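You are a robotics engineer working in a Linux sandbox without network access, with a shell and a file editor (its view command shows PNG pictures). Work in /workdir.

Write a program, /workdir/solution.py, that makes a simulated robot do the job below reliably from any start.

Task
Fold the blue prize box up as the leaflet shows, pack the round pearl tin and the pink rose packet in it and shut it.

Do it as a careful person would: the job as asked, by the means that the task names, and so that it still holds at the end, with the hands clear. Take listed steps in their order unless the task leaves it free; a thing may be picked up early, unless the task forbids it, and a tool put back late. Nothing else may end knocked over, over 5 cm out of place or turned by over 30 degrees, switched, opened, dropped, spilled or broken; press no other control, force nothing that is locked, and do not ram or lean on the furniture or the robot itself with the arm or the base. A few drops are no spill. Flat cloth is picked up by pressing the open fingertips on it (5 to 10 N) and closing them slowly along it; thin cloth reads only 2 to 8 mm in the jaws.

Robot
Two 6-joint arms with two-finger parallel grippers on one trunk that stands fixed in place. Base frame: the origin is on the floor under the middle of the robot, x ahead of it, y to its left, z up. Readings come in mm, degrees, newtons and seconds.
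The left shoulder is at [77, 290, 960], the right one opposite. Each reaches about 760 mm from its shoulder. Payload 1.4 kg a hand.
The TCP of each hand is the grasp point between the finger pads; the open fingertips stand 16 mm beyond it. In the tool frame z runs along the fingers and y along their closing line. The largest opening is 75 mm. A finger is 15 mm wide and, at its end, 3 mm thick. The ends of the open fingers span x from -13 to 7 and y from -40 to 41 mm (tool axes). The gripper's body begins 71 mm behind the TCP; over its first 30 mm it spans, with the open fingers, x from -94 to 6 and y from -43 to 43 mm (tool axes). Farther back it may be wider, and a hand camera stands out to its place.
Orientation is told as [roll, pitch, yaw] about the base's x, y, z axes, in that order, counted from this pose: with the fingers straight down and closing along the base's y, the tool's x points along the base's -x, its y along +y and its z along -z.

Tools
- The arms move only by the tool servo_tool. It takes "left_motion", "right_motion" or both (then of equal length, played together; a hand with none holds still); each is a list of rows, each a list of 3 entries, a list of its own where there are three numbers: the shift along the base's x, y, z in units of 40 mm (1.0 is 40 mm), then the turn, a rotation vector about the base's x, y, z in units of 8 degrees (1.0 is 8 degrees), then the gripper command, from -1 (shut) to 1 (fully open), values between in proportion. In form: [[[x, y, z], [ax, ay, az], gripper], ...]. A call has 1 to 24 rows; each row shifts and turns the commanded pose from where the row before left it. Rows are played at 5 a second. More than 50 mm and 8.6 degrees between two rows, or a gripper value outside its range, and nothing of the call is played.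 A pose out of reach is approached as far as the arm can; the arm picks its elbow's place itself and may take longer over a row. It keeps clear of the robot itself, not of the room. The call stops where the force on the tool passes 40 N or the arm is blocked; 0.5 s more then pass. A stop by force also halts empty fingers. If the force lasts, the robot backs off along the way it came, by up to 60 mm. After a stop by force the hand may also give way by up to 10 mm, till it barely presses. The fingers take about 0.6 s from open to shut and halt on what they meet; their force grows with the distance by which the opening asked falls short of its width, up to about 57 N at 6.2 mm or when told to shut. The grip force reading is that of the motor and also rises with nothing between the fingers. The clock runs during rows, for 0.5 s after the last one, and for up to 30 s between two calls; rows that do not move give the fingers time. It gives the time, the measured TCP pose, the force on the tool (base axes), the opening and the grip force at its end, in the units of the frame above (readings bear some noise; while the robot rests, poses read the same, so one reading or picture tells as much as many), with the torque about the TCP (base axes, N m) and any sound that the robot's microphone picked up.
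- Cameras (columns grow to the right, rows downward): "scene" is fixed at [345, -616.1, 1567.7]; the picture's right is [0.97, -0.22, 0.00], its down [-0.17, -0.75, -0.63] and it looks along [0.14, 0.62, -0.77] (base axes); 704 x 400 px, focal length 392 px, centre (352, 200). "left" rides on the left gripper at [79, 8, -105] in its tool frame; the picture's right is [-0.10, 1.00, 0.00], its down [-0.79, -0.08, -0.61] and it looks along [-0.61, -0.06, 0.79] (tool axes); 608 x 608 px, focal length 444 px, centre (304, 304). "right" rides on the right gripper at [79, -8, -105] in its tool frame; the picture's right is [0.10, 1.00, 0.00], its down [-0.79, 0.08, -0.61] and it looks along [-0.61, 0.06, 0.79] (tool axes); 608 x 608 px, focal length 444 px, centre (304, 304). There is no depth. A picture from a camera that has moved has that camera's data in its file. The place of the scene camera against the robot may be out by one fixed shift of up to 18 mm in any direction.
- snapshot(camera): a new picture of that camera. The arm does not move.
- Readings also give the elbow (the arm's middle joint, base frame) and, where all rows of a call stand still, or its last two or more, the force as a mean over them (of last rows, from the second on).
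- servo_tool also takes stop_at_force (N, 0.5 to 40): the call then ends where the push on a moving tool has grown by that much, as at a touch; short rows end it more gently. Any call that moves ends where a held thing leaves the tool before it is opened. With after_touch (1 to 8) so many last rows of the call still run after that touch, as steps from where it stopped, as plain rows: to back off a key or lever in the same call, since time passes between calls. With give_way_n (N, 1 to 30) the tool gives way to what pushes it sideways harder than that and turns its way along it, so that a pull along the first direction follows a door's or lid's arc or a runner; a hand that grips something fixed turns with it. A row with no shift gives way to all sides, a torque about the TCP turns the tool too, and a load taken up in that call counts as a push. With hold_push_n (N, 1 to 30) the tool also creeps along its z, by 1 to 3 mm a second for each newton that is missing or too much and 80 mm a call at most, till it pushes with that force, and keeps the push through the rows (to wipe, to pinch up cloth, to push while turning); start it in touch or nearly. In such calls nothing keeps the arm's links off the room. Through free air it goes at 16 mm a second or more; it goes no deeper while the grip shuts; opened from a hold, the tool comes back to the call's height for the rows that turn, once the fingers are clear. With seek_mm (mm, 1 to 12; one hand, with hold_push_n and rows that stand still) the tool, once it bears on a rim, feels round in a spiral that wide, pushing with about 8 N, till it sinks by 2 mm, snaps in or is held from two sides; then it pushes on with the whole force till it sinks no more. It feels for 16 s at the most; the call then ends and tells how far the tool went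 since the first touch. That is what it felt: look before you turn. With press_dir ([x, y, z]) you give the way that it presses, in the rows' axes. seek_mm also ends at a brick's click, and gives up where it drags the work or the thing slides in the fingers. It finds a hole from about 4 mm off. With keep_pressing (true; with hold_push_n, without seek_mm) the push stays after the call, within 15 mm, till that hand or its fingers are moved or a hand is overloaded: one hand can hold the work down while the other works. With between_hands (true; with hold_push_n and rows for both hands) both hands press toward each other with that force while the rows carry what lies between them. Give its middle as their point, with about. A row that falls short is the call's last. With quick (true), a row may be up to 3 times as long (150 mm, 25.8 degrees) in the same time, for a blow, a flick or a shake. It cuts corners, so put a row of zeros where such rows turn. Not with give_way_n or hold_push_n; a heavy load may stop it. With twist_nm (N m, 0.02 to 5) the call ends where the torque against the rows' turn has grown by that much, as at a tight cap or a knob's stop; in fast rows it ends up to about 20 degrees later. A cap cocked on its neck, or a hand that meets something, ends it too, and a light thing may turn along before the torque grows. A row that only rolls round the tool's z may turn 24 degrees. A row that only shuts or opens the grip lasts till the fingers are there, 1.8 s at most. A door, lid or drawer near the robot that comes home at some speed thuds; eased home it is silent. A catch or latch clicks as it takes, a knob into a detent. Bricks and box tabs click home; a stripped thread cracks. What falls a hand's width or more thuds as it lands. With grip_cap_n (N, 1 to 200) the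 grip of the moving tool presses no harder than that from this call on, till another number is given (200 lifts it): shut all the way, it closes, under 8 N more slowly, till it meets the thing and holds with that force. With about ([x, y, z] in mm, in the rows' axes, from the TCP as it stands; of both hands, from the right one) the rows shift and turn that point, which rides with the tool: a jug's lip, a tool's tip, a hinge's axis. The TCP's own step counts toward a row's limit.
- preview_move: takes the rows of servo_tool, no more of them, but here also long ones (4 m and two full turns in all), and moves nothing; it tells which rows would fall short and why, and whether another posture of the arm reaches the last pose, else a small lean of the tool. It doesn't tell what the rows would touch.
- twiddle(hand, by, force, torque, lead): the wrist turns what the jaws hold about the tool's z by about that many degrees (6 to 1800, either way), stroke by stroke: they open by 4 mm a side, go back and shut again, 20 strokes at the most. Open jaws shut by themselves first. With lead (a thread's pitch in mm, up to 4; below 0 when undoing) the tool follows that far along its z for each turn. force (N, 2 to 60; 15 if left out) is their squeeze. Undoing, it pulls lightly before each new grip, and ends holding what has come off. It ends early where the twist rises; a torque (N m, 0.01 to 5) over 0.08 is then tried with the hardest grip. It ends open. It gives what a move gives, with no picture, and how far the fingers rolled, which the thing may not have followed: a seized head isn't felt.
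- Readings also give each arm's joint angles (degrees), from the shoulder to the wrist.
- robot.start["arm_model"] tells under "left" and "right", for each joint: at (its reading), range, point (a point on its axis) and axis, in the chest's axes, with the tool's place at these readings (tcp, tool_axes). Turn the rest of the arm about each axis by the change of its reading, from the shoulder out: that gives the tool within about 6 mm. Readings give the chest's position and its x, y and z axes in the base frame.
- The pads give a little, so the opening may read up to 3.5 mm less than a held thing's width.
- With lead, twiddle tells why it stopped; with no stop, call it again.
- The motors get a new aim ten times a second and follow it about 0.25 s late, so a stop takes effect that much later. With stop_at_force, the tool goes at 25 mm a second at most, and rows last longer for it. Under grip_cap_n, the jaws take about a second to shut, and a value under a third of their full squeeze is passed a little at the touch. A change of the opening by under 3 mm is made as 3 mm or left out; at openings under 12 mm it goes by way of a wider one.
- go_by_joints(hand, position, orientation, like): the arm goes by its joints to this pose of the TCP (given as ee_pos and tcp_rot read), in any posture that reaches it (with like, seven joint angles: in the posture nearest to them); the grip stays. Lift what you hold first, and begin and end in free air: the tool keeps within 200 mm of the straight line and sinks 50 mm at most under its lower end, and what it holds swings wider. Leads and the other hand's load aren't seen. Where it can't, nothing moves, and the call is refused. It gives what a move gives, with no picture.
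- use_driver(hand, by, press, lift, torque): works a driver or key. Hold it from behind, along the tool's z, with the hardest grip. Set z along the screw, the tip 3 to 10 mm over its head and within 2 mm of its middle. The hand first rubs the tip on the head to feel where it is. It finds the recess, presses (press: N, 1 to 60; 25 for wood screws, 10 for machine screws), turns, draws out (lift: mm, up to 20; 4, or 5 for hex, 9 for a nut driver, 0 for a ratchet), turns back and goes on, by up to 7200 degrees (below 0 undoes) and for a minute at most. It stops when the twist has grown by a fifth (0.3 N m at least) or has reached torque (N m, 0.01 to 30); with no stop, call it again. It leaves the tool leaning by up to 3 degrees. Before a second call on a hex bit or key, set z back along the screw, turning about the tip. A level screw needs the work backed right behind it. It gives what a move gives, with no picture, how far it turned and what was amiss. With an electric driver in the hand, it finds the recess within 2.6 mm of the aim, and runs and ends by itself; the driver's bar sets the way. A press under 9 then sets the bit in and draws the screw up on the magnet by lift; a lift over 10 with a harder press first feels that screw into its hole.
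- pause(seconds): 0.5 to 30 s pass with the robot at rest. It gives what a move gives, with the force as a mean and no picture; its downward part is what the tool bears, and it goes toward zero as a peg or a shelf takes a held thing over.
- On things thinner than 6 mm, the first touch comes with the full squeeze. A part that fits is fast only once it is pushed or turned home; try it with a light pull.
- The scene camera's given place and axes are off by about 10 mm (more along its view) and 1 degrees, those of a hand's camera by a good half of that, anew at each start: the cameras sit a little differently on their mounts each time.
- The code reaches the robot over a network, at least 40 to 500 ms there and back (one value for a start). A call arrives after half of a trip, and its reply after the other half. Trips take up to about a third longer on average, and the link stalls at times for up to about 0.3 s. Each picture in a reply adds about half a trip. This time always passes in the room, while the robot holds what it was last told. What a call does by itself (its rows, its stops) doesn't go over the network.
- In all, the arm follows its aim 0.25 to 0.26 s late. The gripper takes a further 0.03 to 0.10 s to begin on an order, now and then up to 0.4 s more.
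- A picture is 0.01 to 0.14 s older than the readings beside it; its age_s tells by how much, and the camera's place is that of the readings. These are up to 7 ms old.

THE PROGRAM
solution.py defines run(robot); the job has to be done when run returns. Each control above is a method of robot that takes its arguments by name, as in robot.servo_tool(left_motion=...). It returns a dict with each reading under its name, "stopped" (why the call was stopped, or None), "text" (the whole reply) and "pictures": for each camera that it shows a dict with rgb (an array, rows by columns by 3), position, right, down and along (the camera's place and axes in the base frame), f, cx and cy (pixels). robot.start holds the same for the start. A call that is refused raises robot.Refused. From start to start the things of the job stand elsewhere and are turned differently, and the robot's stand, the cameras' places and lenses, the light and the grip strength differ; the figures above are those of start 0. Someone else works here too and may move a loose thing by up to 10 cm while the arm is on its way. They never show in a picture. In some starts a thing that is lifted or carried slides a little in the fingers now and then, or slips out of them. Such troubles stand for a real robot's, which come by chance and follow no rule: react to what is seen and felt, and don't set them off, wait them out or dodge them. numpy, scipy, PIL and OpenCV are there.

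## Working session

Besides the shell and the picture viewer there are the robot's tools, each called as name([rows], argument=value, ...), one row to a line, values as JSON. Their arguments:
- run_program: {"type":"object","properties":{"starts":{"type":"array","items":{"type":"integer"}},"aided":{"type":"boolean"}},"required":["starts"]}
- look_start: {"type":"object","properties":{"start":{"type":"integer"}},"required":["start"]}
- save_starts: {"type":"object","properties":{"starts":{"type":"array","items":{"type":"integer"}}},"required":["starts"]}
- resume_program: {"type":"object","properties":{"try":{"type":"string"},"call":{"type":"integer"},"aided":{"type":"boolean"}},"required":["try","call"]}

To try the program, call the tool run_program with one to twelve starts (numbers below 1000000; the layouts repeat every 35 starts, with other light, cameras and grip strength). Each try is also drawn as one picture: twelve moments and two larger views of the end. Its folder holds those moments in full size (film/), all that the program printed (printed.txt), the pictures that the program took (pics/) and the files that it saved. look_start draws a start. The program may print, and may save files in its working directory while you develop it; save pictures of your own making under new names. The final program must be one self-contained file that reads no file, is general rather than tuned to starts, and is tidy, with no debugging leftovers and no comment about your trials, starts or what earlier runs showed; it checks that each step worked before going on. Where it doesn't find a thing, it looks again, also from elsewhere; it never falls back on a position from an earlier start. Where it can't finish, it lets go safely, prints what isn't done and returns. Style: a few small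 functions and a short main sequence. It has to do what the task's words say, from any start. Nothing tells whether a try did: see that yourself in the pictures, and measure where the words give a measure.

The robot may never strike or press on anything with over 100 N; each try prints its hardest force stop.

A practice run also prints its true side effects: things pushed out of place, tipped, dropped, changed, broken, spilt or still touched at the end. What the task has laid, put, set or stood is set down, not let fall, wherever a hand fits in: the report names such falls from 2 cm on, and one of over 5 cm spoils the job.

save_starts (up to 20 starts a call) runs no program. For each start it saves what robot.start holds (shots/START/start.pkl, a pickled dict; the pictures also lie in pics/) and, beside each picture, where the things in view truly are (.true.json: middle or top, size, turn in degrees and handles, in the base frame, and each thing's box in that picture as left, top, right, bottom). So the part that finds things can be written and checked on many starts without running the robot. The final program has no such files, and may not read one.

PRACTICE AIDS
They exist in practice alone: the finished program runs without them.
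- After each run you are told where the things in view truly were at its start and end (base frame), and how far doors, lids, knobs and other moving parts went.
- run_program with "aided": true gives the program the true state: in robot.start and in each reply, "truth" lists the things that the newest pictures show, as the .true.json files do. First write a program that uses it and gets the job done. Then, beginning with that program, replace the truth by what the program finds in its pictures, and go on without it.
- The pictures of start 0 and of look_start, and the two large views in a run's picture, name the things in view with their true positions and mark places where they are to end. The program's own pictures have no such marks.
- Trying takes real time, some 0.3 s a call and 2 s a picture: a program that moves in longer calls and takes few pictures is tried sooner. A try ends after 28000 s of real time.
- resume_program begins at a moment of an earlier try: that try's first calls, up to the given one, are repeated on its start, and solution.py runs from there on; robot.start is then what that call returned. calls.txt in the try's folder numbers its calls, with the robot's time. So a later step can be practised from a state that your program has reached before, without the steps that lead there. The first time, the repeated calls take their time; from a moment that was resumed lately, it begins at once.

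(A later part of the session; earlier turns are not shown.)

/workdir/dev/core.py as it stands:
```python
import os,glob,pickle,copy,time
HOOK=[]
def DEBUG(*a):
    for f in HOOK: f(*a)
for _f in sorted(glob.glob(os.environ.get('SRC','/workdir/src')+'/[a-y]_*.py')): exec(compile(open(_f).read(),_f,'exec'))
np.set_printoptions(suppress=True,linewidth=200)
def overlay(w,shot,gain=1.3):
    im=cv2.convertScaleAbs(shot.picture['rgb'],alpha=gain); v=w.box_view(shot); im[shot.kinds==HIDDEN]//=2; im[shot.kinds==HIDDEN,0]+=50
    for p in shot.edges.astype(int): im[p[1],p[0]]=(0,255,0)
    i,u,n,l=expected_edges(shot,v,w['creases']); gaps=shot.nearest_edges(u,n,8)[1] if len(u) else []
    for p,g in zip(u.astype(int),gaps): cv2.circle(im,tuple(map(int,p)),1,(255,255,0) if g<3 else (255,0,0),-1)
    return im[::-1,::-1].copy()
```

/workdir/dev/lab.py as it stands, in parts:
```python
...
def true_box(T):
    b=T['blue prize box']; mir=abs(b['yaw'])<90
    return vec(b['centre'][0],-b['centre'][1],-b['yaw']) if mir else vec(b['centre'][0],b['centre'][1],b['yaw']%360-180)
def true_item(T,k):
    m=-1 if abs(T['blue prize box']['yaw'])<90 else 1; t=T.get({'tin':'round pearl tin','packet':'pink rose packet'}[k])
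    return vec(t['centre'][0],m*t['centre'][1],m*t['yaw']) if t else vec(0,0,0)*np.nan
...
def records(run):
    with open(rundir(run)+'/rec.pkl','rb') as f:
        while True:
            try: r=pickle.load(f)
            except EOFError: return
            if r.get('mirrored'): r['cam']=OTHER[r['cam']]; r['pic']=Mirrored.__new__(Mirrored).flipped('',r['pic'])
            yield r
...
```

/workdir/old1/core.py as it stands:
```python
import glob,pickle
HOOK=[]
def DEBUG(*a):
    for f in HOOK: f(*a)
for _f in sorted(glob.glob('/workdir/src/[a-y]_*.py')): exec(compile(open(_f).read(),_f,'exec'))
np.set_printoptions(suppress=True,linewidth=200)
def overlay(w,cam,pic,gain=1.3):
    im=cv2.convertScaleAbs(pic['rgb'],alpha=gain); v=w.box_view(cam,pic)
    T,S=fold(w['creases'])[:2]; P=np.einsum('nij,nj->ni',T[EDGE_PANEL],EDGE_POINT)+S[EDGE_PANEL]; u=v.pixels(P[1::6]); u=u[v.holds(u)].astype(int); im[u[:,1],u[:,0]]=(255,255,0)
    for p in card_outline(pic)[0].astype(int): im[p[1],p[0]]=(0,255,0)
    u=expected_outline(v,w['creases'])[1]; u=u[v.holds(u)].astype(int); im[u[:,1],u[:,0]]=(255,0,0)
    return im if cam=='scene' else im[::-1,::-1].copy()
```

```bash
cd /workdir; cat dev/lab.py
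```

```text
from core import *
LOG=open('log.txt','w')
def log(*a): print(*[np.round(x,1) if isinstance(x,(np.ndarray,float)) else x for x in a],file=LOG,flush=True)
TN={'front':'front wall','rim':'wall top','inner':'inner wall','back':'back wall','lid':'lid','flap':'lid flap'}
SH={n:''.join(w[0] for w in n.split()).upper() if ' ' in n else n for n in NAMES}
RIG=[]
_init=Rig.__init__
def _i(s,robot): RIG[:]=[s]; _init(s,robot)
Rig.__init__=_i
def slim(r): return {k:v for k,v in r.items() if k not in('pictures','truth')}
class Spy:
    """wraps the robot: counts calls, keeps truth and pictures"""
    def __init__(s,robot): s.r=robot; s.start=robot.start; s.Refused=robot.Refused; s.n=0; s.T={}; s.note(robot.start); Spy.me=s; s.t0=time.time()
    def note(s,r):
        for t in r.get('truth',[]): s.T[t['name']]=t
        s.seen={t['name'] for t in r.get('truth',[])}
    def __getattr__(s,name):
        def call(**k):
            r=getattr(s.r,name)(**k); s.n+=1; s.note(r); g=RIG[0]
            if name=='snapshot':
                with open('rec.pkl','ab') as f: pickle.dump(dict(cam=k['camera'],n=s.n,pic=r['pictures'][k['camera']],truth=dict(s.T),seen=s.seen,mirrored=isinstance(g.robot,Mirrored),rig={k:v for k,v in g.__dict__.items() if k not in('robot','reading')},reading=slim(g.reading)),f)
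            elif name=='preview_move':
                if 'fall short' in r['text']: log('   ?',r['text'].replace(' hand would fall short','').replace('the arm would meet ','').split('; short')[0][:90])
            else:
                for h in HANDS:
                    F=np.linalg.norm(r[h+'_wrist_force'])
                    if F>30: log('   F',s.n,h,np.round(r[h+'_wrist_force']))
                extra=[l.replace('out of reach, approached as far as the arm can','OOR') for l in r['text'].split('\n') if not any(l.startswith(x) for x in('stops so far','time_s','left_','right_','chest','left joints','right joints'))]
                if extra: log('   !',s.n,extra)
            return r
        return call
def true_angles(T,seen=None):
    mir=abs(T['blue prize box']['yaw'])<90; out={}
    for n in NAMES[1:]:
        t=TN.get(n) or n.replace('far','right' if mir else 'left').replace('near ','left ' if mir else 'right ').replace('wing','lid wing')
        t='blue prize box '+t
        if t in (seen if seen is not None else T): out[n]=T[t]['now']
    return out
def true_box(T):
    b=T['blue prize box']; mir=abs(b['yaw'])<90
    return vec(b['centre'][0],-b['centre'][1],-b['yaw']) if mir else vec(b['centre'][0],b['centre'][1],b['yaw']%360-180)
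def true_item(T,k):
    m=-1 if abs(T['blue prize box']['yaw'])<90 else 1; t=T.get({'tin':'round pearl tin','packet':'pink rose packet'}[k])
    return vec(t['centre'][0],m*t['centre'][1],m*t['yaw']) if t else vec(0,0,0)*np.nan
LAST={}
def show(rig,hand=None,tag=''):
    spy=Spy.me; a=[spy.n,tag]
    for h in ([hand] if isinstance(hand,str) else hand or []):
        st=rig.state(h); a+=[h[0]+'(%.0f,%.0f,%.0f)'%tuple(st.tip)]+(['o',st.opening] if abs(st.opening-rig.aim[h].opening)>2 else [])
    if 'blue prize box' in spy.T:
        b=spy.T['blue prize box']; now={SH[k]:v for k,v in true_angles(spy.T).items()}; now.update(zip(('x','y','yaw'),true_box(spy.T)),tilt=b['tilt'])
            if abs(v-(LAST.get(k,0) if hand else 0))>1.6: a.append(f'{k}={v:.0f}'); LAST[k]=v
    log(*a)
def rpy(R):
    z=-R[:,2]; return f"lean({np.degrees(np.arcsin(z[0])):.0f},{np.degrees(np.arcsin(z[1])):.0f}) yaw {np.degrees(np.arctan2(-R[1,0],-R[0,0])):.0f}"
def told(paths): log('plan',*[h[0]+' '+rpy(p[5].axes) for h,p in paths.items()]); return paths
VERB=[]
def hook(rig,kind,a,paths=None):
    spy=Spy.me; T=spy.T; aided='blue prize box' in T
    if kind=='step': log('==',spy.n,a,'t=%d'%RIG[0].reading['time_s'])
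    elif kind=='look':
        w=a[1]; A=true_angles(T,spy.seen) if aided else {}; p=w.state[BOX_POSE]
        log('look',spy.n,'%.2f'%a[0],'(%.0f,%.0f,%.0f)'%tuple(p),'e(%.0f,%.0f,%.1f)'%tuple(p-true_box(T)) if aided else '',*[f'{SH[k]}={w.angle(k):.0f}'+(f'/{A[k]:.0f}' if k in A else '') for k in NAMES[1:] if abs(w.angle(k)-rig.world.angle(k))>2.5 or abs(w.angle(k)-A.get(k,w.angle(k)))>3])
    elif kind=='glance':
        old=rig.world; d=[rig.state(h).tip for h in HANDS]; rig.world=a[1]; d=[rig.state(h).tip-t for h,t in zip(HANDS,d)]; rig.world=old
        log(' glance',spy.n,'%.2f'%a[0],int(a[2]),*['(%.1f,%.1f,%.1f)'%tuple(x) for x in d])
    elif kind=='gift':
        e=a[1]-true_item(T,a[0].split()[1]) if aided else vec(0,0,0); log('gift',spy.n,a[0].split()[1],'%.2f'%a[2],'(%.0f,%.0f,%.0f)'%tuple(a[1]),'e(%.0f,%.0f,%.0f)'%(*e[:2],(e[2]+90)%180-90))
    else: show(rig,[kind]+[h for h in paths if h!=kind],'. '+a)
HOOK.append(hook)
import core
_plan=core.plan
def plan(rig,*jobs):
    t=time.time(); P=_plan(rig,*jobs); log(' plan %.0fs'%(time.time()-t),*[h[0]+' '+rpy(p[5].axes)+' o%d'%p[5].opening for h,p in P.items()]); return P
core.plan=plan
def play(g,steps):
    try:
        for s in steps:
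            s(g)
            if s is prepare: log('table',g.table.edge,g.table.ys[[0,-1]],g.table.ends.min())
        log('DONE')
    except Failed as e: log('FAILED',e)
    show(g); log('real %.0f s'%(time.time()-Spy.me.t0))
def rundir(run): return '/workdir/runs/'+run if os.path.isdir('/workdir/runs/'+run) else sorted(glob.glob('/workdir/runs/'+('' if run=='-' else run)+'*'))[-1]
def records(run):
    with open(rundir(run)+'/rec.pkl','rb') as f:
        while True:
            try: r=pickle.load(f)
            except EOFError: return
            if r.get('mirrored'): r['cam']=OTHER[r['cam']]; r['pic']=Mirrored.__new__(Mirrored).flipped('',r['pic'])
            yield r
def resume(robot,run,n):
    """rebuilds the rig from the picture record of call n"""
    r=next(r for r in records(run) if r['n']==n); spy=Spy(robot); rig=Rig.__new__(Rig); rig.__dict__.update(r['rig']); RIG[:]=[rig]
    spy.T={**r['truth'],**spy.T}; rig.robot=Mirrored(spy) if r['mirrored'] else spy; rig.reading=r['reading']; spy.n=n
    return rig
def auto_resume(robot):
    """finds the record that fits robot.start among the points listed in dev/points.txt"""
    t=robot.start['time_s']; best=None
    for line in open('/workdir/dev/points.txt'):
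        run,n=line.split(); r=next(r for r in records(run) if r['n']==int(n)); rd=r['reading']
        d=abs(rd['time_s']-t)+abs(rd['right_ee_pos' if r['mirrored'] else 'left_ee_pos'][2]-robot.start['left_ee_pos'][2])
        if best is None or d<best[0]: best=d,run,int(n)
    log('resume',*best); return resume(robot,*best[1:])
_resume=resume
def resume(*a):
    g=_resume(*a); g.world.__dict__.setdefault('locked',[]); g.__dict__.setdefault('heard',''); g.__dict__.setdefault('tries',0)
    pass
    return g
_look=core.look
def look(rig,changes=(),pose=PARKED):
    rig._changes=dict(changes); return _look(rig,changes,pose)
core.look=look
def shots_at(run,n,C={}):
    by=C.get(run) or C.setdefault(run,{r['n']:r for r in records(run)}); q=by[n]['rig']; w=q['world']
    return [Shot(r['cam'],r['pic'],q['wood'][r['cam']],gripper_mask(r['pic'],w.tool_view(r['cam'],r['pic']),r['reading'][r['cam']+'_opening'])) for r in (by[m] for m in (n-1,n) if m in by)],by[n]
def rig_at(run,n):
    r=shots_at(run,n)[1]; g=Rig.__new__(Rig); g.__dict__.update(copy.deepcopy(r['rig'])); g.reading=r['reading']; g.objection=lambda *a:''; g.tries=0; return g
```

```bash
cd /workdir; cat src/e_rig.py src/h_look.py
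```

```text
# ---------------------------------------------------------------- moving

class Aim:
    """Where a hand's fingertips are to be, how wide apart, what force they are to exert, and in how many rows.
    Along way, the force is adjusted until they get there. Along feel, they find out where the card truly is."""

    def __init__(self, tip, axes, opening=0.0, push=(0, 0, 0), rows=1, way=None, feel=None):
        self.tip, self.axes, self.opening, self.push = np.array(tip, float), axes, opening, np.array(push, float)
        self.rows, self.way, self.feel = rows, way, feel

    def towards(self, other, share):
        return Aim(self.tip + share * (other.tip - self.tip),
                   turn(share * turn_vector(other.axes @ self.axes.T)) @ self.axes,
                   self.opening + share * (other.opening - self.opening), self.push + share * (other.push - self.push))

    def placed(self, origin, frame):
        return Aim(origin + frame @ self.tip, frame @ self.axes, self.opening, frame @ self.push, self.rows)

    def but(self, shift=0, **changes):
        return Aim(**{**vars(self), "tip": self.tip + shift, "rows": 1, "way": None, "feel": None, **changes})


def row_moves(poses):
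    return np.array([((b[0] - a[0]) / 40, turn_vector(b[1] @ a[1].T) / 8) for a, b in zip(poses, poses[1:])])


def row(shift, spin, opening):
    return [shift.tolist(), spin.tolist(), float(opening / 37.5 - 1)]


def swap_sides(text):
    return re.sub("left|right", lambda word: OTHER[word[0]], text)


class Mirrored:
    """The robot as seen in a mirror, so that a box whose lid lies to the left is folded like any other."""
    FLIP = vec(1, -1, 1)

    def __init__(self, robot):
        self.robot, self.start, self.Refused = robot, self.flipped("", robot.start), robot.Refused

    def flipped(self, name, value):
        if isinstance(value, dict):
            return {swap_sides(key): value["rgb"].shape[1] - part if key == "cx" else self.flipped(key, part)
                    for key, part in value.items()} | ({"right": -self.FLIP * value["right"]} if "rgb" in value else {})
        if name.endswith(("_ee_pos", "position", "down", "along")):
            return (self.FLIP * value).tolist()
        if name.endswith(("_tcp_rot", "orientation")):
            return (-self.FLIP * value).tolist()
        if name.endswith("_motion"):
            return [[(self.FLIP * shift).tolist(), (-self.FLIP * spin).tolist(), grip] for shift, spin, grip in value]
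        return value[:, ::-1] if name == "rgb" else swap_sides(value) if isinstance(value, str) else value

    def __getattr__(self, tool):
        return lambda **arguments: self.flipped("", getattr(self.robot, tool)(**self.flipped("", arguments)))


class Rig:
    """The robot, moved by the true places of its fingertips."""

    def __init__(self, robot):
        self.robot, self.reading, self.world = robot, robot.start, World()
        self.command, self.aim, self.lead, self.wood, self.obstacles = {}, {}, {}, {}, np.zeros((1, 3))
        self.table, self.place, self.gifts, self.heard, self.tries = None, None, {}, "", 0
        for hand in HANDS:
            self.settle(hand, 75)

    def settle(self, hand, opening):
        """Takes the place where a hand has come to rest as its aim."""
        position, axes = self.world.true_pose(hand, *self.read(hand))
        self.command[hand], self.lead[hand] = self.read(hand), np.zeros(6)
        self.aim[hand] = Aim(position + axes @ TIP, axes, opening)

    def stay(self, hand):
        """Sends a hand to where it is, so that its commanded pose is known again."""
        self.settle(hand, self.aim[hand].opening)
        with suppress(self.robot.Refused):
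            self.robot.go_by_joints(hand=hand, position=self.reading[hand + "_ee_pos"],
                                    orientation=self.reading[hand + "_tcp_rot"])

    def read(self, hand):
        return np.array(self.reading[hand + "_ee_pos"]), tool_axes(*self.reading[hand + "_tcp_rot"])

    def in_box(self, aim):
        origin, frame = self.world.box()
        return aim.placed(-frame.T @ origin, frame.T)

    def state(self, hand):
        """Where a hand truly is in the box's frame, with its force as the give of its joints tells it."""
        angles = joint_angles(hand, *self.read(hand))[0]
        give = joint_angles(hand, *self.command[hand])[0] - angles - self.lead[hand]
        position, axes = self.world.true_pose(hand, *joint_lines(hand, angles - FLEX * give)[2])
        push = np.linalg.lstsq(give_per_newton(hand, angles) / STICKING[:, None], (1 + FLEX) * give / STICKING,
                               rcond=None)[0]
        return self.in_box(Aim(position + axes @ TIP, axes, self.reading[hand + "_opening"], push))

    def angles_for(self, hand, aim):
        return joint_angles(hand, *self.world.read_pose(hand, aim.tip - aim.axes @ TIP, aim.axes))[0]

    def steps(self, paths, pace, rest):
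        """Each hand's path cut into one aim a row, in the base frame."""
        steps = {hand: [self.aim[hand]] for hand in paths}
        for stage in zip(*paths.values()):
            legs = [(steps[hand][-1], aim.placed(*self.world.box())) for hand, aim in zip(paths, stage)]
            count = int(max(max(np.linalg.norm(b.tip - a.tip) / pace, np.linalg.norm(b.push - a.push) / 4, b.rows - 1,
                                np.linalg.norm(turn_vector(b.axes @ a.axes.T)) / 6) for a, b in legs)) + 1
            for hand, (a, b) in zip(paths, legs):
                steps[hand] += [a.towards(b, (k + 1) / count) for k in range(count)]
        return {hand: aims + aims[-1:] * rest for hand, aims in steps.items()}

    def commands(self, hand, aims):
        """The poses to command so that the soft, sticking joints bring the hand to these aims."""
        angles, poses = [self.angles_for(hand, aim) for aim in aims], [self.command[hand]]
        for aim, before, now in zip(aims[1:], angles, angles[1:]):
            self.lead[hand] = np.clip(self.lead[hand] + 2 * (now - before), -STICKING, STICKING)
            poses.append(joint_lines(hand, now + self.lead[hand] + give_per_newton(hand, now) @ aim.push)[2])
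        return poses

    def move(self, paths, pace=30, rest=0, **options):
        """Takes each given hand through its list of aims, pace mm a row; tells whether they went all the way."""
        steps, rows = self.steps(paths, pace, rest), {hand: [] for hand in paths}
        poses = {hand: self.commands(hand, aims) for hand, aims in steps.items()}
        moves = {hand: row_moves(way) for hand, way in poses.items()}
        parts = np.max([np.linalg.norm(way, axis=2) / (1.2, 1.05) for way in moves.values()], axis=(0, 2)) // 1 + 1
        for hand in paths:
            for (shift, spin), aim, count in zip(moves[hand], steps[hand][1:], parts.astype(int)):
                rows[hand] += [row(shift / count, spin / count, aim.opening)] * count
        for hand in paths:
            self.aim[hand] = steps[hand][-1]
        return all(self.play({hand: rows[hand][first:first + 24] for hand in rows}, **options)
                   for first in range(0, len(rows[hand]), 24))

    def play(self, rows, **options):
        """One call of the servo tool, keeping track of the commanded poses; tells whether all rows were played."""
        self.reading = self.robot.servo_tool(**{hand + "_motion": rows[hand] for hand in rows}, **options)
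        self.heard += "".join(re.findall("heard:(.*)", self.reading["text"]))
        cut_short = self.reading["stopped"] or "out of reach" in self.reading["text"]
        for hand in rows:
            for shift, spin, _ in rows[hand]:
                position, axes = self.command[hand]
                self.command[hand] = position + 40 * vec(*shift), turn(8 * vec(*spin)) @ axes
            if cut_short:
                self.stay(hand)
        return not cut_short

    def objection(self, paths, margin):
        """Why the robot would not take the hands through these aims, if they came nearer it and each other by a margin."""
        motions = {}
        for hand, path in paths.items():
            aims = [path[k].placed(*self.world.box()) for k in np.unique(np.linspace(0, len(path) - 1, 24, dtype=int))]
            poses = [self.command[hand]]
            for aim in aims:
                angles = self.angles_for(hand, aim.but(-margin * vec(0.7, HANDS[hand], 0) * aim.push.any()))
                poses.append(joint_lines(hand, angles + give_per_newton(hand, angles) @ aim.push)[2])
            motions[hand + "_motion"] = [row(*move, aim.opening) for move, aim in zip(row_moves(poses), aims)]
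        lines = self.robot.preview_move(**motions)["text"].splitlines()
        return " ".join(line for line in lines if "fall short" in line)

    def go(self, hand, *aims, **options):
        return self.move({hand: aims}, **options)

    def shot(self, hand, calibrate=False):
        picture, opening = self.robot.snapshot(camera=hand)["pictures"][hand], self.reading[hand + "_opening"]
        if hand not in self.world.mounts:
            self.world.mounts[hand], self.wood[hand] = camera_mount(self.robot.start, hand), wood_tint(picture)
        if calibrate:
            self.world.see_fingers(hand, picture, 75)
        return Shot(hand, picture, self.wood[hand], gripper_mask(picture, self.world.tool_view(hand, picture), opening))


# ---------------------------------------------------------------- looking

HIGH_LOOKOUTS = (290, 330, 230, 0, -4, -5), (350, 270, 270, 0, -24, 0), PARKED
LOW_LOOKOUTS = (400, 150, 150, -10, 0, -40), (400, 110, 110, -25, 0, 10), (340, 140, 90, 0, -10, -80)
SPARE_LOOKOUTS = (330, 170, 260, 0, -15, -35), (450, 300, 230, 0, -22, -80)
OVER_FRONT = 330, 135, 200, 0, -10, 0
CORNER_LOOKOUTS = (370, 330, 260, 0, -12, 27), (270, 260, 240, -4, 0, 90)
WIDE_SCALES = 45, 30, 20, 14, 10, 7, 5, 3, 2, 1, 1


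def shots_from(rig, pose, calibrate=False):
    park(rig, pose)
    return [rig.shot(hand, calibrate) for hand in HANDS]


def share_seen(expected, seen):
    return (seen.sum() + 20) / (expected.sum() + 40)


def first_guess(world, pairs):
    """How well the flat box fits these pairs of shots, and the fitted world."""
    guesses = []
    for first, yaw in product(range(len(pairs)), (0, 180)):
        guess = deepcopy(world)
        guess.reset(BOX_POSE, (420, 0, yaw), 0)
        guess.search_box(sum(pairs, []), (180, 320))
        lengths = [guess.fit(pair, WIDE_SCALES) for pair in reversed(pairs[first:] + pairs[:first])]
        guesses.append((share_seen(*np.sum(lengths, axis=0)), guess))
        if guesses[-1][0] > 0.9:
            break
    return max(guesses, key=lambda guess: guess[0])


def survey(rig):
    """Finds the flat box, and from it how the arms and cameras are out of true. Gives the shots taken."""
    lookouts = HIGH_LOOKOUTS
    for least in (0.85, 0.85, 0.75, 0.7):
        pairs = [shots_from(rig, pose, calibrate=True) for pose in lookouts]
        share, world = first_guess(rig.world, pairs)
        DEBUG(None, 'step', 'survey %.2f' % share)
        if share < least:
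            lookouts = HIGH_LOOKOUTS + LOW_LOOKOUTS[:1]
        elif world["box"][5] > 90:
            rig.robot, rig.world = Mirrored(rig.robot), World()
        else:
            rig.world = world
            return sum(pairs + [look(rig, pose=pose) for pose in LOW_LOOKOUTS], [])
    raise Failed("the flat box is not to be seen")


def recognise(world, shots, changes):
    """How well the box fits shots taken after a step that was to bring creases to these angles, and the fitted
    world. The step may have come off wholly, partly or not at all, and the box may be somewhere else.
    A fit counts as poor if quite another shape fits almost as well."""
    guesses = []
    for moved, done in product((False, True), (1, 0, 0.65, 0.3) if changes else [1]):
        guess = deepcopy(world)
        guess.loosen(6)
        for crease, angle in changes.items():
            way = angle - world.angle(crease)
            guess.expect(crease, angle - (1 - done) * way, 4 + 0.1 * abs(way))
        if moved:
            guess.search_box(shots, (140, 140))
        lengths = np.array(guess.fit(shots))
        changed = [NAMES.index(crease) for crease in changes or NAMES]
        guesses.append(((share_seen(*lengths) + share_seen(*lengths[:, changed])) / 2, guess))
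        if guesses[-1][0] > 0.85:
            break
    share, best = max(guesses, key=lambda guess: guess[0])
    rivals = [other for other, guess in guesses if np.abs(guess["creases"] - best["creases"]).max() > 25]
    return min(share, 0.58 + share - max(rivals, default=0)), best


def look(rig, changes=(), pose=PARKED):
    """Brings the estimate of the box up to date, from elsewhere if need be. Gives the shots taken."""
    for place, least in zip((pose, *SPARE_LOOKOUTS, pose), (0.65, 0.65, 0.65, 0.57)):
        shots = shots_from(rig, place)
        share, world = recognise(rig.world, shots, dict(changes))
        DEBUG(rig, 'look', (share, world))
        if share > least:
            rig.world = world
            return shots
    raise Failed("the box is not to be made out")


def still_there(rig, hands):
    """Whether the hands that hover over the box see it where it was."""
    world = deepcopy(rig.world)
    world.loosen(0.5)
    expected, seen = world.fit([rig.shot(hand) for hand in hands], (12, 8, 5, 3, 2, 1, 1))
    DEBUG(rig, 'glance', (share_seen(expected, seen), world, expected.sum()))
    if share_seen(expected, seen) > 0.7:
        rig.world = world
    return share_seen(expected, seen) > 0.46 - 0.05 * rig.tries or expected.sum() < 300


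class Table:
    """The clear part of the table: its near edge, and for each y how far it reaches till the leaflet or its end."""

    def __init__(self, world, shots, mirrored):
        xs, ys = np.arange(100, 900, 4), np.arange(-800, 800, 4)
        cells, votes = grid(xs, ys, [TABLE]), np.zeros((len(xs) * len(ys), HIDDEN + 1))
        for shot in shots:
            view = world.camera(shot)[0]
            nearness = np.linalg.norm(cells - view.position, axis=1) ** -4
            votes[range(len(cells)), shot.kind_at(view.pixels(cells))] += nearness
        votes[:, HIDDEN] = 1200.0 ** -4
        origin, frame = world.box()
        card = np.uint8(panel_at((cells - origin) @ frame) >= 0).reshape(len(xs), -1)
        kinds = np.where(cv2.dilate(card, np.ones((5, 5))), HIDDEN, np.argmax(votes, axis=1).reshape(card.shape))
        wood = np.select([kinds == WOOD, np.isin(kinds, (BLUE, PALE))], [1, -1])
        near = np.argmin(np.cumsum(wood[xs < 420][:, np.abs(ys) < 250].sum(axis=1)))
        across = np.cumsum(np.sum(((wood > 0) + card)[near:near + 130], axis=0) - 45.0)
        own = slice(np.argmin(across[ys < 0]) + 1, np.sum(ys < 0) + np.argmax(across[ys >= 0]))
        blocked = cv2.morphologyEx(np.uint8(wood[near + 40:, own] < 0), cv2.MORPH_OPEN, np.ones((17, 17)))
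        blocked[-1] = 1
        self.edge, self.ys, self.ends = xs[near] + 2, ys[own], xs[near + 40 + np.argmax(blocked, axis=0)]
        self.mirrored = mirrored

    def room(self, points, slack=0):
        """How far points lie from the leaflet and from the table's sides, which are given some slack."""
        return np.min([np.interp(points[..., 1], self.ys, self.ends) - points[..., 0],
                       points[..., 1] - self.ys[0] + slack, self.ys[-1] - points[..., 1] + slack], axis=0)

    def obstacles(self, gap=10):
        """Points on the leaflet, which leans back, and on the cabinet, which stands a gap beyond the right end."""
        slope = [(end + 0.7 * height, y, TABLE + height) for y, end in zip(self.ys[::2], self.ends[::2])
                 for height in range(0, 270, 8)]
        cabinet = self.ys[-1] + gap if self.mirrored else self.ys[0] - gap
        return np.r_[slope, grid(range(200, 900, 15), [cabinet], TABLE + np.arange(0, 210, 15))]


class Gift:
    """How a thing to be packed looks: points, with what each kind of surface is worth there.
    The set named contrast tells it from its surroundings, the one named solid places it exactly."""
    HEIGHT = 20

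    def __init__(self, outline, colours, yaws):
        self.outline, self.yaws, self.radius = outline, np.array(yaws), np.linalg.norm(outline, axis=1).max()
        on = [self.ring(size, 0, level) for size, level in ((0.92, 0), (0.92, 1), (0.5, 1))]
        beside = [self.ring(1, gap, level) for gap, level in ((5, 0), (5, 1), (20, 0.5))]
        self.contrast = np.concatenate(on + beside), np.repeat([colours, -vec(*colours)], 3 * len(outline), axis=0)
        points = np.concatenate([self.ring(area ** 0.5, 0, k % 3 != 1) for k, area in enumerate(np.linspace(1, 0.1, 18))])
        self.solid = points, np.tile(colours, (len(points), 1))

    def ring(self, size, gap, level):
        return np.insert(self.outline * size + unit(self.outline) * gap, 2, level * self.HEIGHT, axis=1)


ROUND = np.array([25 * turn(Z * angle)[:2, 0] for angle in range(0, 360, 30)])
OBLONG = np.array([spot for spot in grid(np.linspace(-45, 45, 5), (-22.5, 0, 22.5)) if spot[1] or abs(spot[0]) == 45])
GIFTS = {"pearl tin": Gift(ROUND, (-1, -1, -1, 1, 0), [0]),
         "rose packet": Gift(OBLONG, (-1, -1, 1, 0.5, 0), range(-90, 90, 30))}
```

```bash
cd /workdir; cat src/f_plan.py; cd dev; python - <<'EOF'
from lab import *
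for r in records('100_start66'):
    if r['n']>=426: print(r['n'],r['cam'],np.round(true_box(r['truth'])),'blue prize box' in r['seen'], np.round(true_item(r['truth'],'packet')), np.round(true_item(r['truth'],'tin')))
EOF
```

```text
# ---------------------------------------------------------------- choosing how to hold the hands

BEAM = vec(-100, -450, 800), vec(152, 450, 855)     # corners of the beam that carries the arms
ARM_GAP = 30
APPROACH = 4        # number of aims on a hand's way through free air
PARKED = 350, 300, 210, 0, -20, -72
MOST_LEAD = 110     # the robot calls an arm blocked when its command leads it by much more


def aim_angles(hand, aim):
    return joint_angles(hand, aim.tip - aim.axes @ TIP, aim.axes)[0]


def arm_balls(hand, angles, opening):
    """Centres and radii of balls that fill an arm, the fingers first."""
    directions, points, (position, axes) = joint_lines(hand, angles)
    rods = [((1.5, side * (opening / 2 + 1), 13, 3), (x, side * (opening / 2 + 12), -62, 12))
            for side in (1, -1) for x in (-6, -38, -70)]
    rods += [((x, -32, -80, 13), (x, 32, -80, 13)) for x in (-8, -44, -80)]
    rods += [((-44, 0, -105, 30), (-44, 0, -170, 30)), ((-20, 0, -118, 6), (87, 8 * HANDS[hand], -115, 17))]
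    rods = np.array(rods)
    rods[..., :3] = rods[..., :3] @ axes.T + position
    motor = directions[4] * HANDS[hand]
    links = [(points[4] + 30 * motor, points[4] + 62 * motor), (points[3], points[4] + 45 * motor),
             (points[3] - 12 * directions[3], points[3] + 12 * directions[3]), (points[3], points[2])]
    rods = np.r_[rods, np.insert(links, 3, 34, axis=2)]
    return np.linspace(rods[:, 0], rods[:, 1], 7, axis=1).reshape(-1, 4)


def gap_between(balls, others):
    return np.min(cdist(balls[:, :3], others[:, :3]) - balls[:, 3:] - others[:, 3], initial=99)


def body_gap(hand, balls):
    centres, radii = balls[:-14, :3], balls[:-14, 3]
    return min(np.min(np.linalg.norm(centres - np.clip(centres, *BEAM), axis=1) - radii) - 4,
               np.min(np.linalg.norm((centres - arm_root(hand))[:, :2], axis=1) - radii) - 75)


def stances(ahead, backs, asides, spins):
    """Ways to hold a hand, with their costs: the camera side faces ahead, then the hand is spun and leant.
    The first lean of each list is the best one."""
    upright = np.c_[ahead, np.cross(-Z, ahead), -Z]
    return [(((back - backs[0]) / 15) ** 2 + ((aside - asides[0]) / 20) ** 2,
             turn(np.cross(ahead, Z) * back) @ turn(ahead * aside) @ turn(Z * spin) @ upright)
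            for back, aside, spin in product(backs, asides, spins)]


def by_joints(hand, start, end, count):
    """Aims on the way from one aim to another when every joint turns evenly."""
    way = np.linspace(aim_angles(hand, start), aim_angles(hand, end), count + 1)[1:]
    evenly = np.linspace((start.tip[2], start.opening), (end.tip[2], end.opening), count + 1)[1:]
    poses = [joint_lines(hand, angles)[2] for angles in way]
    return [Aim((*(position + axes @ TIP)[:2], height), axes, opening)
            for (position, axes), (height, opening) in zip(poses, evenly)]


def above(aim, height=85):
    return aim.but(Z * max(height - aim.tip[2], 15), push=0 * Z)


def lookout(hand, x, y, height, roll, pitch, yaw):
    """A pose for the left hand in the base frame, or its mirror image for the right."""
    side = HANDS[hand]
    return Aim((x, y * side, TABLE + height), tool_axes(roll * side, pitch, yaw * side), 75)


def fits(rig, hand, path, card):
    """What it costs an arm to follow a path and the balls that it sweeps; None if it cannot."""
    box = rig.world.box()
    aims = [aim.placed(*box) for aim in path[:2:-2] + path[2::-1] + [above(path[0])]]
    swept, spare = [], 99
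    for aim in aims + by_joints(hand, aims[-1], lookout(hand, *PARKED), 9)[:5]:
        angles = aim_angles(hand, aim)
        pushing = angles + give_per_newton(hand, angles) @ aim.push
        spare = min(spare, *(np.minimum(angles, pushing) - JOINT_MIN), *(JOINT_MAX - np.maximum(angles, pushing)))
        if spare < 4:
            return None
        balls = arm_balls(hand, angles, aim.opening)
        spare = min(spare, body_gap(hand, balls), 2 * np.min(card.query(balls[:, :3], distance_upper_bound=90)[0] - balls[:, 3]),
                    np.min((balls[:, 2] - balls[:, 3])[balls[:, 3] > 11]) - box[0][2] - 10)
        swept.append(balls)
        if aim.push.any():
            swept.append(arm_balls(hand, pushing, aim.opening) - (0, 0, 0, 12))
            lead = np.linalg.norm(joint_lines(hand, pushing)[2][0] + aim.axes @ TIP - aim.tip)
            spare = min(spare, body_gap(hand, swept[-1]) - 18, (MOST_LEAD - lead) / 2)
        if spare < 4:
            return None
    return 12 / spare, np.concatenate(swept)


def options(rig, hand, route, choices, card):
    """The paths that a hand can follow clear of the card, cheapest first. route gives the path for a stance.
    Once a step has failed twice, the costs are shuffled a little, so that other stances get their turn."""
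    origin, frame = rig.world.box()
    card = cKDTree(np.r_[card @ frame.T + origin, rig.obstacles])
    found, dice = [], np.random.default_rng(rig.tries)
    for cost, axes in choices:
        path = route(axes)
        fit = fits(rig, hand, path, card)
        if fit:
            found.append((cost + fit[0] + dice.random() * (rig.tries > 1), path, fit[1]))
    return sorted(found, key=lambda option: option[0])


def approach(rig, hand, aim):
    """Aims that take a hand through free air to this one."""
    return [rig.in_box(step) for step in by_joints(hand, rig.aim[hand], aim.placed(*rig.world.box()), APPROACH)]


def letting_go(aim, opening):
    return [aim.but(push=0 * Z, opening=opening, rows=4), above(aim.but(opening=opening))]


def let_go(rig, openings):
    """Relaxes the hands where they are, opens them this wide and lifts them."""
    for _ in range(3):
        if rig.move({hand: letting_go(rig.state(hand), opening) for hand, opening in openings.items()}):
            return


def whole_paths(rig, paths):
    """The paths with their ways in and out; a hand that is done first stays till the other is."""
    length = max(map(len, paths.values()))
    return {hand: approach(rig, hand, above(path[0])) + [path[0].but(12 * Z), path[0].but(rows=3)] + path[1:]
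            + [path[-1].but()] * (length - len(path)) + letting_go(path[-1], max(aim.opening for aim in path))
            for hand, path in paths.items()}


def plan(rig, *jobs):
    """The cheapest paths for one of these jobs. A job gives, for each hand that takes part, a route and stances."""
    choices = [(sum(option[0] for option in chosen), job, chosen) for job in jobs
               for chosen in product(*[options(rig, hand, *job[hand]) for hand in job])]
    resting = {hand: arm_balls(hand, aim_angles(hand, aim), aim.opening) for hand, aim in rig.aim.items()}
    for margin in (9, 0):
        gap, refused = ARM_GAP, []
        for _, job, chosen in sorted(choices, key=lambda choice: choice[0])[:6000]:
            _, paths, swept = zip(*chosen)
            left, right = {**resting, **dict(zip(job, swept))}.values()
            if not any(path in refused for path in paths) and gap_between(left[::3], right[::3]) > gap < gap_between(left, right):
                whole = whole_paths(rig, dict(zip(job, paths)))
                objection = rig.objection(whole, margin)
                if not objection:
                    return whole
                if "other arm" in objection:
                    gap = max(gap + 2, gap_between(left, right) - 5)
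                else:
                    refused += [path for hand, path in zip(job, paths) if hand in objection]
    raise Failed("the hands cannot get at it")


def bracing(hold, step):
    """The force with which a hand holds the card against the other one's push."""
    return *(-0.8 * step.push[:2] * hold.push.any()), hold.push[2]


def drift(rig, hand, aim):
    """The shift and turn on the table by which a hand, and with it the wall that it grips, has left its aim."""
    state = rig.state(hand)
    normal, wanted = state.axes[:, 1] * (1, 1, 0), aim.axes[:, 1] * (1, 1, 0)
    frame = turn(np.degrees(np.cross(wanted, normal)))
    return (state.tip - frame @ aim.tip) * (1, 1, 0), frame


def drag(rig, paths):
    """Takes hands that move the box along their paths, pulling on until they have got there; tells whether they have."""
    moved = rig.move(paths, pace=40)
    for _ in range(3):
        lags = {hand: (path[-1].tip - rig.state(hand).tip) * (1, 1, 0) for hand, path in paths.items()}
        DEBUG(rig, list(paths)[0], 'lag ' + ' '.join('(%.0f,%.0f)' % tuple(lag[:2]) for lag in lags.values()), paths)
        if moved and 4 < max(map(np.linalg.norm, lags.values())) < 45:
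            moved = rig.move({hand: [rig.in_box(rig.aim[hand]).but(lag, rows=3)] for hand, lag in lags.items()})
    return moved


def follow(rig, paths):
    """Takes hands that fold the card along their paths; False as soon as a finger slips off or is held up."""
    lead, *helpers = sorted(paths, key=lambda hand: -sum(aim.way is not None for aim in paths[hand]))
    first, extra, offset = 0, 0 * Z, 0 * Z
    shifted = regripped = 0 * Z, np.eye(3)
    for k, aim in enumerate(paths[lead]):
        if aim.way is None and aim.feel is None and k + 1 < len(paths[lead]):
            continue
        way, feel = (0 * Z if direction is None else direction for direction in (aim.way, aim.feel))
        for again in range(3):
            stage = {lead: [step.placed(*shifted).but(offset, push=step.push + extra * step.push.any(), rows=2 if again else step.rows)
                            for step in paths[lead][first:k + 1]]}
            for hand in helpers:
                regripped = shifted if paths[hand][k].opening else regripped
                holds = [hold.placed(*regripped) for hold in paths[hand][first:]]
                stage[hand] = [hold.but(push=bracing(hold, step), rows=1 if again else hold.rows) if way.any() or feel.any()
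                               else hold for hold, step in zip(holds, stage[lead])]
            moved, first = rig.move(stage, pace=40) or "held thing" in rig.reading["text"], k
            for hand in helpers:
                if paths[hand][0].opening > paths[hand][k].opening == 0:
                    shifted = drift(rig, hand, paths[hand][k])
            miss = aim.placed(*shifted).tip + offset - rig.state(lead).tip
            DEBUG(rig, lead, '%d x(%.1f,%.1f,%.1f) m(%.0f,%.0f,%.0f)' % (k, *extra, *miss) + (' d(%.0f,%.0f,%.1f)' % (*shifted[0][:2], turn_vector(shifted[1])[2]) if shifted[0].any() else ''), paths)
            if moved and rig.reading["stopped"]:
                continue
            extra = np.clip(extra + 0.08 * miss * way.any(), -4, 4)
            if not moved or miss @ way < 5 or np.linalg.norm(miss) > 30:
                break
        if not moved or miss @ way > 12 or miss @ feel < -16 or np.linalg.norm(miss) > 30:
            return False
        first, offset = k + 1, offset - feel * np.clip(miss @ feel, -6, 2)
    return True


def carry_out(rig, paths, play=follow):
    """Plays a plan if the hovering hands see the box where it was, and lets go; tells whether all went as planned."""
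    if not (rig.move({hand: path[:APPROACH] for hand, path in paths.items()}, pace=40, rest=1) and still_there(rig, paths)):
        return False
    done = play(rig, {hand: path[APPROACH:-2] for hand, path in paths.items()})
    let_go(rig, {hand: path[-1].opening for hand, path in paths.items()})
    return done


def travel(rig, aims):
    for _ in range(3):
        if rig.move({hand: approach(rig, hand, aim) for hand, aim in aims.items()}, pace=40, rest=1):
            return
        let_go(rig, dict.fromkeys(aims, 75))
    raise Failed("an arm was held up on its way")


def park(rig, pose=PARKED):
    """Takes both hands to a lookout. One that stays off its commanded pose there has lost track of it."""
    travel(rig, {hand: rig.in_box(lookout(hand, *pose)) for hand in HANDS})
    for hand in HANDS:
        if np.linalg.norm(rig.command[hand][0] - rig.read(hand)[0]) > 6:
            DEBUG(rig, 'step', 'RESYNC %s %s' % (hand, (rig.command[hand][0] - rig.read(hand)[0]).round(1)))
            rig.stay(hand)


426 right [395.  80.   0.] True [ 557. -331.   76.] [435. 106.  17.]
429 right [395.  80.   0.] True [ 557. -331.   76.] [435. 106.  17.]
432 left [395.  80.   0.] True [ 557. -331.   76.] [435. 106.  17.]
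433 right [395.  80.   0.] True [ 557. -331.   76.] [435. 106.  17.]
435 left [395.  80.   0.] True [ 557. -331.   76.] [435. 106.  17.]
436 right [395.  80.   0.] True [ 557. -331.   76.] [435. 106.  17.]
439 right [395.  80.   0.] True [ 557. -331.   76.] [435. 106.  17.]
444 right [395.  80.   0.] True [ 536. -288.   81.] [435. 106.  17.]
448 left [395.  80.   0.] True [ 536. -288.   81.] [435. 106.  17.]
449 right [395.  80.   0.] True [ 536. -288.   81.] [435. 106.  17.]
451 left [395.  80.   0.] True [ 536. -288.   81.] [435. 106.  17.]
452 right [395.  80.   0.] True [ 536. -288.   81.] [435. 106.  17.]
455 right [395.  80.   0.] True [ 536. -288.   81.] [435. 106.  17.]
459 right [384. 186.   0.] True [359.  66. 134.] [425. 206.  17.]
462 left [384. 186.   0.] True [359.  66. 134.] [425. 206.  17.]
463 right [384. 186.   0.] True [359.  66. 134.] [425. 206.  17.]
465 left [384. 186.   0.] True [359.  66. 134.] [425. 206.  17.]
466 right [384. 186.   0.] True [359.  66. 134.] [425. 206.  17.]
468 left [384. 186.   0.] True [359.  66. 134.] [425. 206.  17.]
469 right [384. 186.   0.] True [359.  66. 134.] [425. 206.  17.]
471 left [384. 186.   0.] True [359.  66. 134.] [425. 206.  17.]
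472 right [384. 186.   0.] True [359.  66. 134.] [425. 206.  17.]
```

```bash
cd /workdir; grep -n 'gift\|aside\|grip ' runs/100_start66/log.txt | head -14 | cut -c1-150; echo; awk '/packing the/{p=1} p' runs/100_start65/log.txt | grep -v glance | head -24 | cut -c1-200; echo;  awk '/packing the/{p=1} p' runs/100_start72/log.txt | grep -v glance | head -44| cut -c1-200; echo; awk '/packing the rose/{p=1} p' runs/100_start64/log.txt | grep -v glance | head -14| cut -c1-200
```

```text
5:gift 18 tin 0.91 (491,333,0) e(-9,5,-56)
6:gift 18 packet 1.01 (523,-279,50) e(-6,1,1)
7:== 19 putting the rose packet aside t=27
9:gift 22 packet 0.87 (522,-280,49) e(-7,-0,-0)
10:23 . grip r(223,-231,2) x=424 y=22 yaw=-26
11:gift 25 packet 0.14 (507,-313,-18) e(21,18,86)
13:gift 29 packet 0.50 (488,-313,47) e(2,18,-29)
14:gift 32 packet 0.87 (485,-328,-103) e(-1,3,1)
15:== 32 putting the rose packet aside t=48
17:gift 35 packet 0.91 (485,-327,-103) e(-1,4,1)
18:36 . grip r(210,-290,1) o 44.0
19:gift 38 packet 0.52 (557,-324,-12) e(0,7,-88)
21:gift 43 packet 0.45 (552,-304,20) e(-5,27,-56)
22:gift 46 packet 0.64 (556,-308,-7) e(-1,23,-83)

== 344 packing the pearl tin t=734
 plan 4s l lean(-24,2) yaw -4 o75
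gift 347 tin 0.72 (644,247,0) e(12,-25,-51)
   ! 348 ['stopped in row 10 (left hand): the force on the tool passed its limit at 40 N (the readings are from after the stop); the commanded pose is now the measured one']
349 . grip l(243,167,3) o 72.6 back=44 y=96
gift 351 tin 0.00 (380,50,0) e(-248,-298,-52)
== 353 RESYNC left [ 8.3  1.2 11.2] t=759
look 356 0.84 (396,83,-0) e(4,-13,-2.3)
gift 356 tin 0.39 (416,43,0) e(-212,-305,-52)
gift 359 tin 0.57 (636,327,0) e(8,-21,-52)
gift 362 tin 0.57 (636,327,0) e(8,-21,-52)
gift 365 tin 0.81 (636,325,0) e(8,-23,-52)
== 365 packing the pearl tin t=777
 plan 3s l lean(-24,-1) yaw 3 o75
gift 368 tin 0.67 (641,325,0) e(13,-23,-52)
369 . grip l(242,242,1) o 48.4
gift 372 tin 0.72 (442,114,0) e(6,-12,89)
look 376 0.85 (396,83,-0) e(3,-12,-2.2) FW=106/101
== 376 packing the rose packet t=805
 plan 1s r lean(-14,-1) yaw -25 o75
gift 379 packet 0.81 (363,-401,-31) e(-19,-15,-2)
380 . grip r(-36,-482,4) o 46.2
gift 383 packet 0.76 (395,53,-2) e(7,-10,-2)
look 387 0.85 (397,82,-0) e(4,-12,-2.3) FW=106/101

== 365 packing the pearl tin t=730
 plan 3s l lean(-21,13) yaw -50 o75
gift 368 tin 0.72 (633,211,0) e(12,-26,-8)
369 . grip l(241,123,-0) back=44
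gift 371 tin 0.00 (371,49,0) e(-325,-200,-6)
   ! 373 ['stopped in row 10 (left hand): the arm was blocked; the commanded pose is now the measured one']
look 379 0.84 (388,81,1) e(6,-16,-2.6)
gift 379 tin 0.50 (396,18,0) e(-300,-231,-6)
gift 382 tin 0.62 (699,221,0) e(3,-28,-6)
gift 385 tin 0.62 (699,221,0) e(3,-28,-6)
gift 388 tin 0.77 (700,221,0) e(4,-28,-6)
== 388 packing the pearl tin t=774
 plan 2s l lean(-33,16) yaw -48 o75
gift 391 tin 0.72 (706,223,0) e(10,-26,-6)
392 . grip l(318,133,0)
gift 394 tin 0.00 (371,49,0) e(-331,-184,-5)
   ! 396 ['stopped in row 13 (left hand): the arm was blocked; the commanded pose is now the measured one']
look 402 0.85 (388,82,1) e(6,-15,-2.6)
gift 402 tin 0.44 (419,51,0) e(-283,-182,-5)
gift 405 tin 0.67 (704,203,0) e(2,-30,-5)
gift 408 tin 0.67 (704,203,0) e(2,-30,-5)
gift 411 tin 0.81 (707,203,0) e(5,-30,-5)
== 411 packing the pearl tin t=817
 plan 7s l lean(-40,24) yaw -50 o75
gift 414 tin 0.61 (711,207,0) e(9,-26,-5)
415 . grip l(325,117,4) o 47.1
gift 418 tin 0.58 (433,40,0) e(6,-22,35)
look 422 0.83 (386,82,2) e(5,-14,-2.5)
== 422 packing the rose packet t=855
 plan 1s r lean(-22,9) yaw -22 o75
gift 425 packet 0.84 (639,-424,-25) e(-25,-31,-3)
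   ! 426 ['stopped in row 8 (right hand): the force on the tool passed its limit at 40 N (the readings are from after the stop); the commanded pose is now the measured one']
427 . grip r(240,-512,8) o 75.0
gift 429 packet 0.00 (321,-9,-23) e(-342,386,-4)
look 433 0.82 (386,81,1) e(5,-15,-2.6)
gift 433 packet 0.42 (659,-302,-57) e(-4,93,-38)
gift 436 packet 0.90 (636,-425,-23) e(-27,-30,-4)
== 436 packing the rose packet t=883
 plan 1s r lean(-32,14) yaw -25 o75
gift 439 packet 0.82 (632,-424,-22) e(-31,-29,-3)
440 . grip r(231,-513,2) o 44.4
gift 443 packet 0.60 (412,55,-2) e(19,-17,-5)
look 447 0.82 (386,80,1) e(5,-16,-2.7)
== 447 folding the lid t=911

== 419 packing the rose packet t=804
 plan 1s r lean(-14,1) yaw 26 o75
gift 422 packet 0.83 (542,-377,24) e(-23,-32,-3)
423 . grip r(167,-449,2) o 45.1
gift 426 packet 0.78 (347,85,132) e(5,-11,-3)
look 430 0.87 (389,81,-2) e(4,-19,-2.5) flap=75/71 FW=105/101
== 430 packing the rose packet t=829
 plan 1s l lean(-8,9) yaw -45 o75
gift 433 packet 0.80 (349,77,132) e(7,-19,-3)
434 . grip l(-43,-6,3) o 44.0 back=42 x=384
gift 436 packet 0.78 (379,52,-3) e(6,-19,-3)
look 440 0.89 (388,81,-2) e(5,-19,-2.5) flap=76/71 FW=105/101
== 440 folding the lid t=851
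 plan 1s r lean(-0,-42) yaw -0 o75 l lean(-0,25) yaw 90 o70
```

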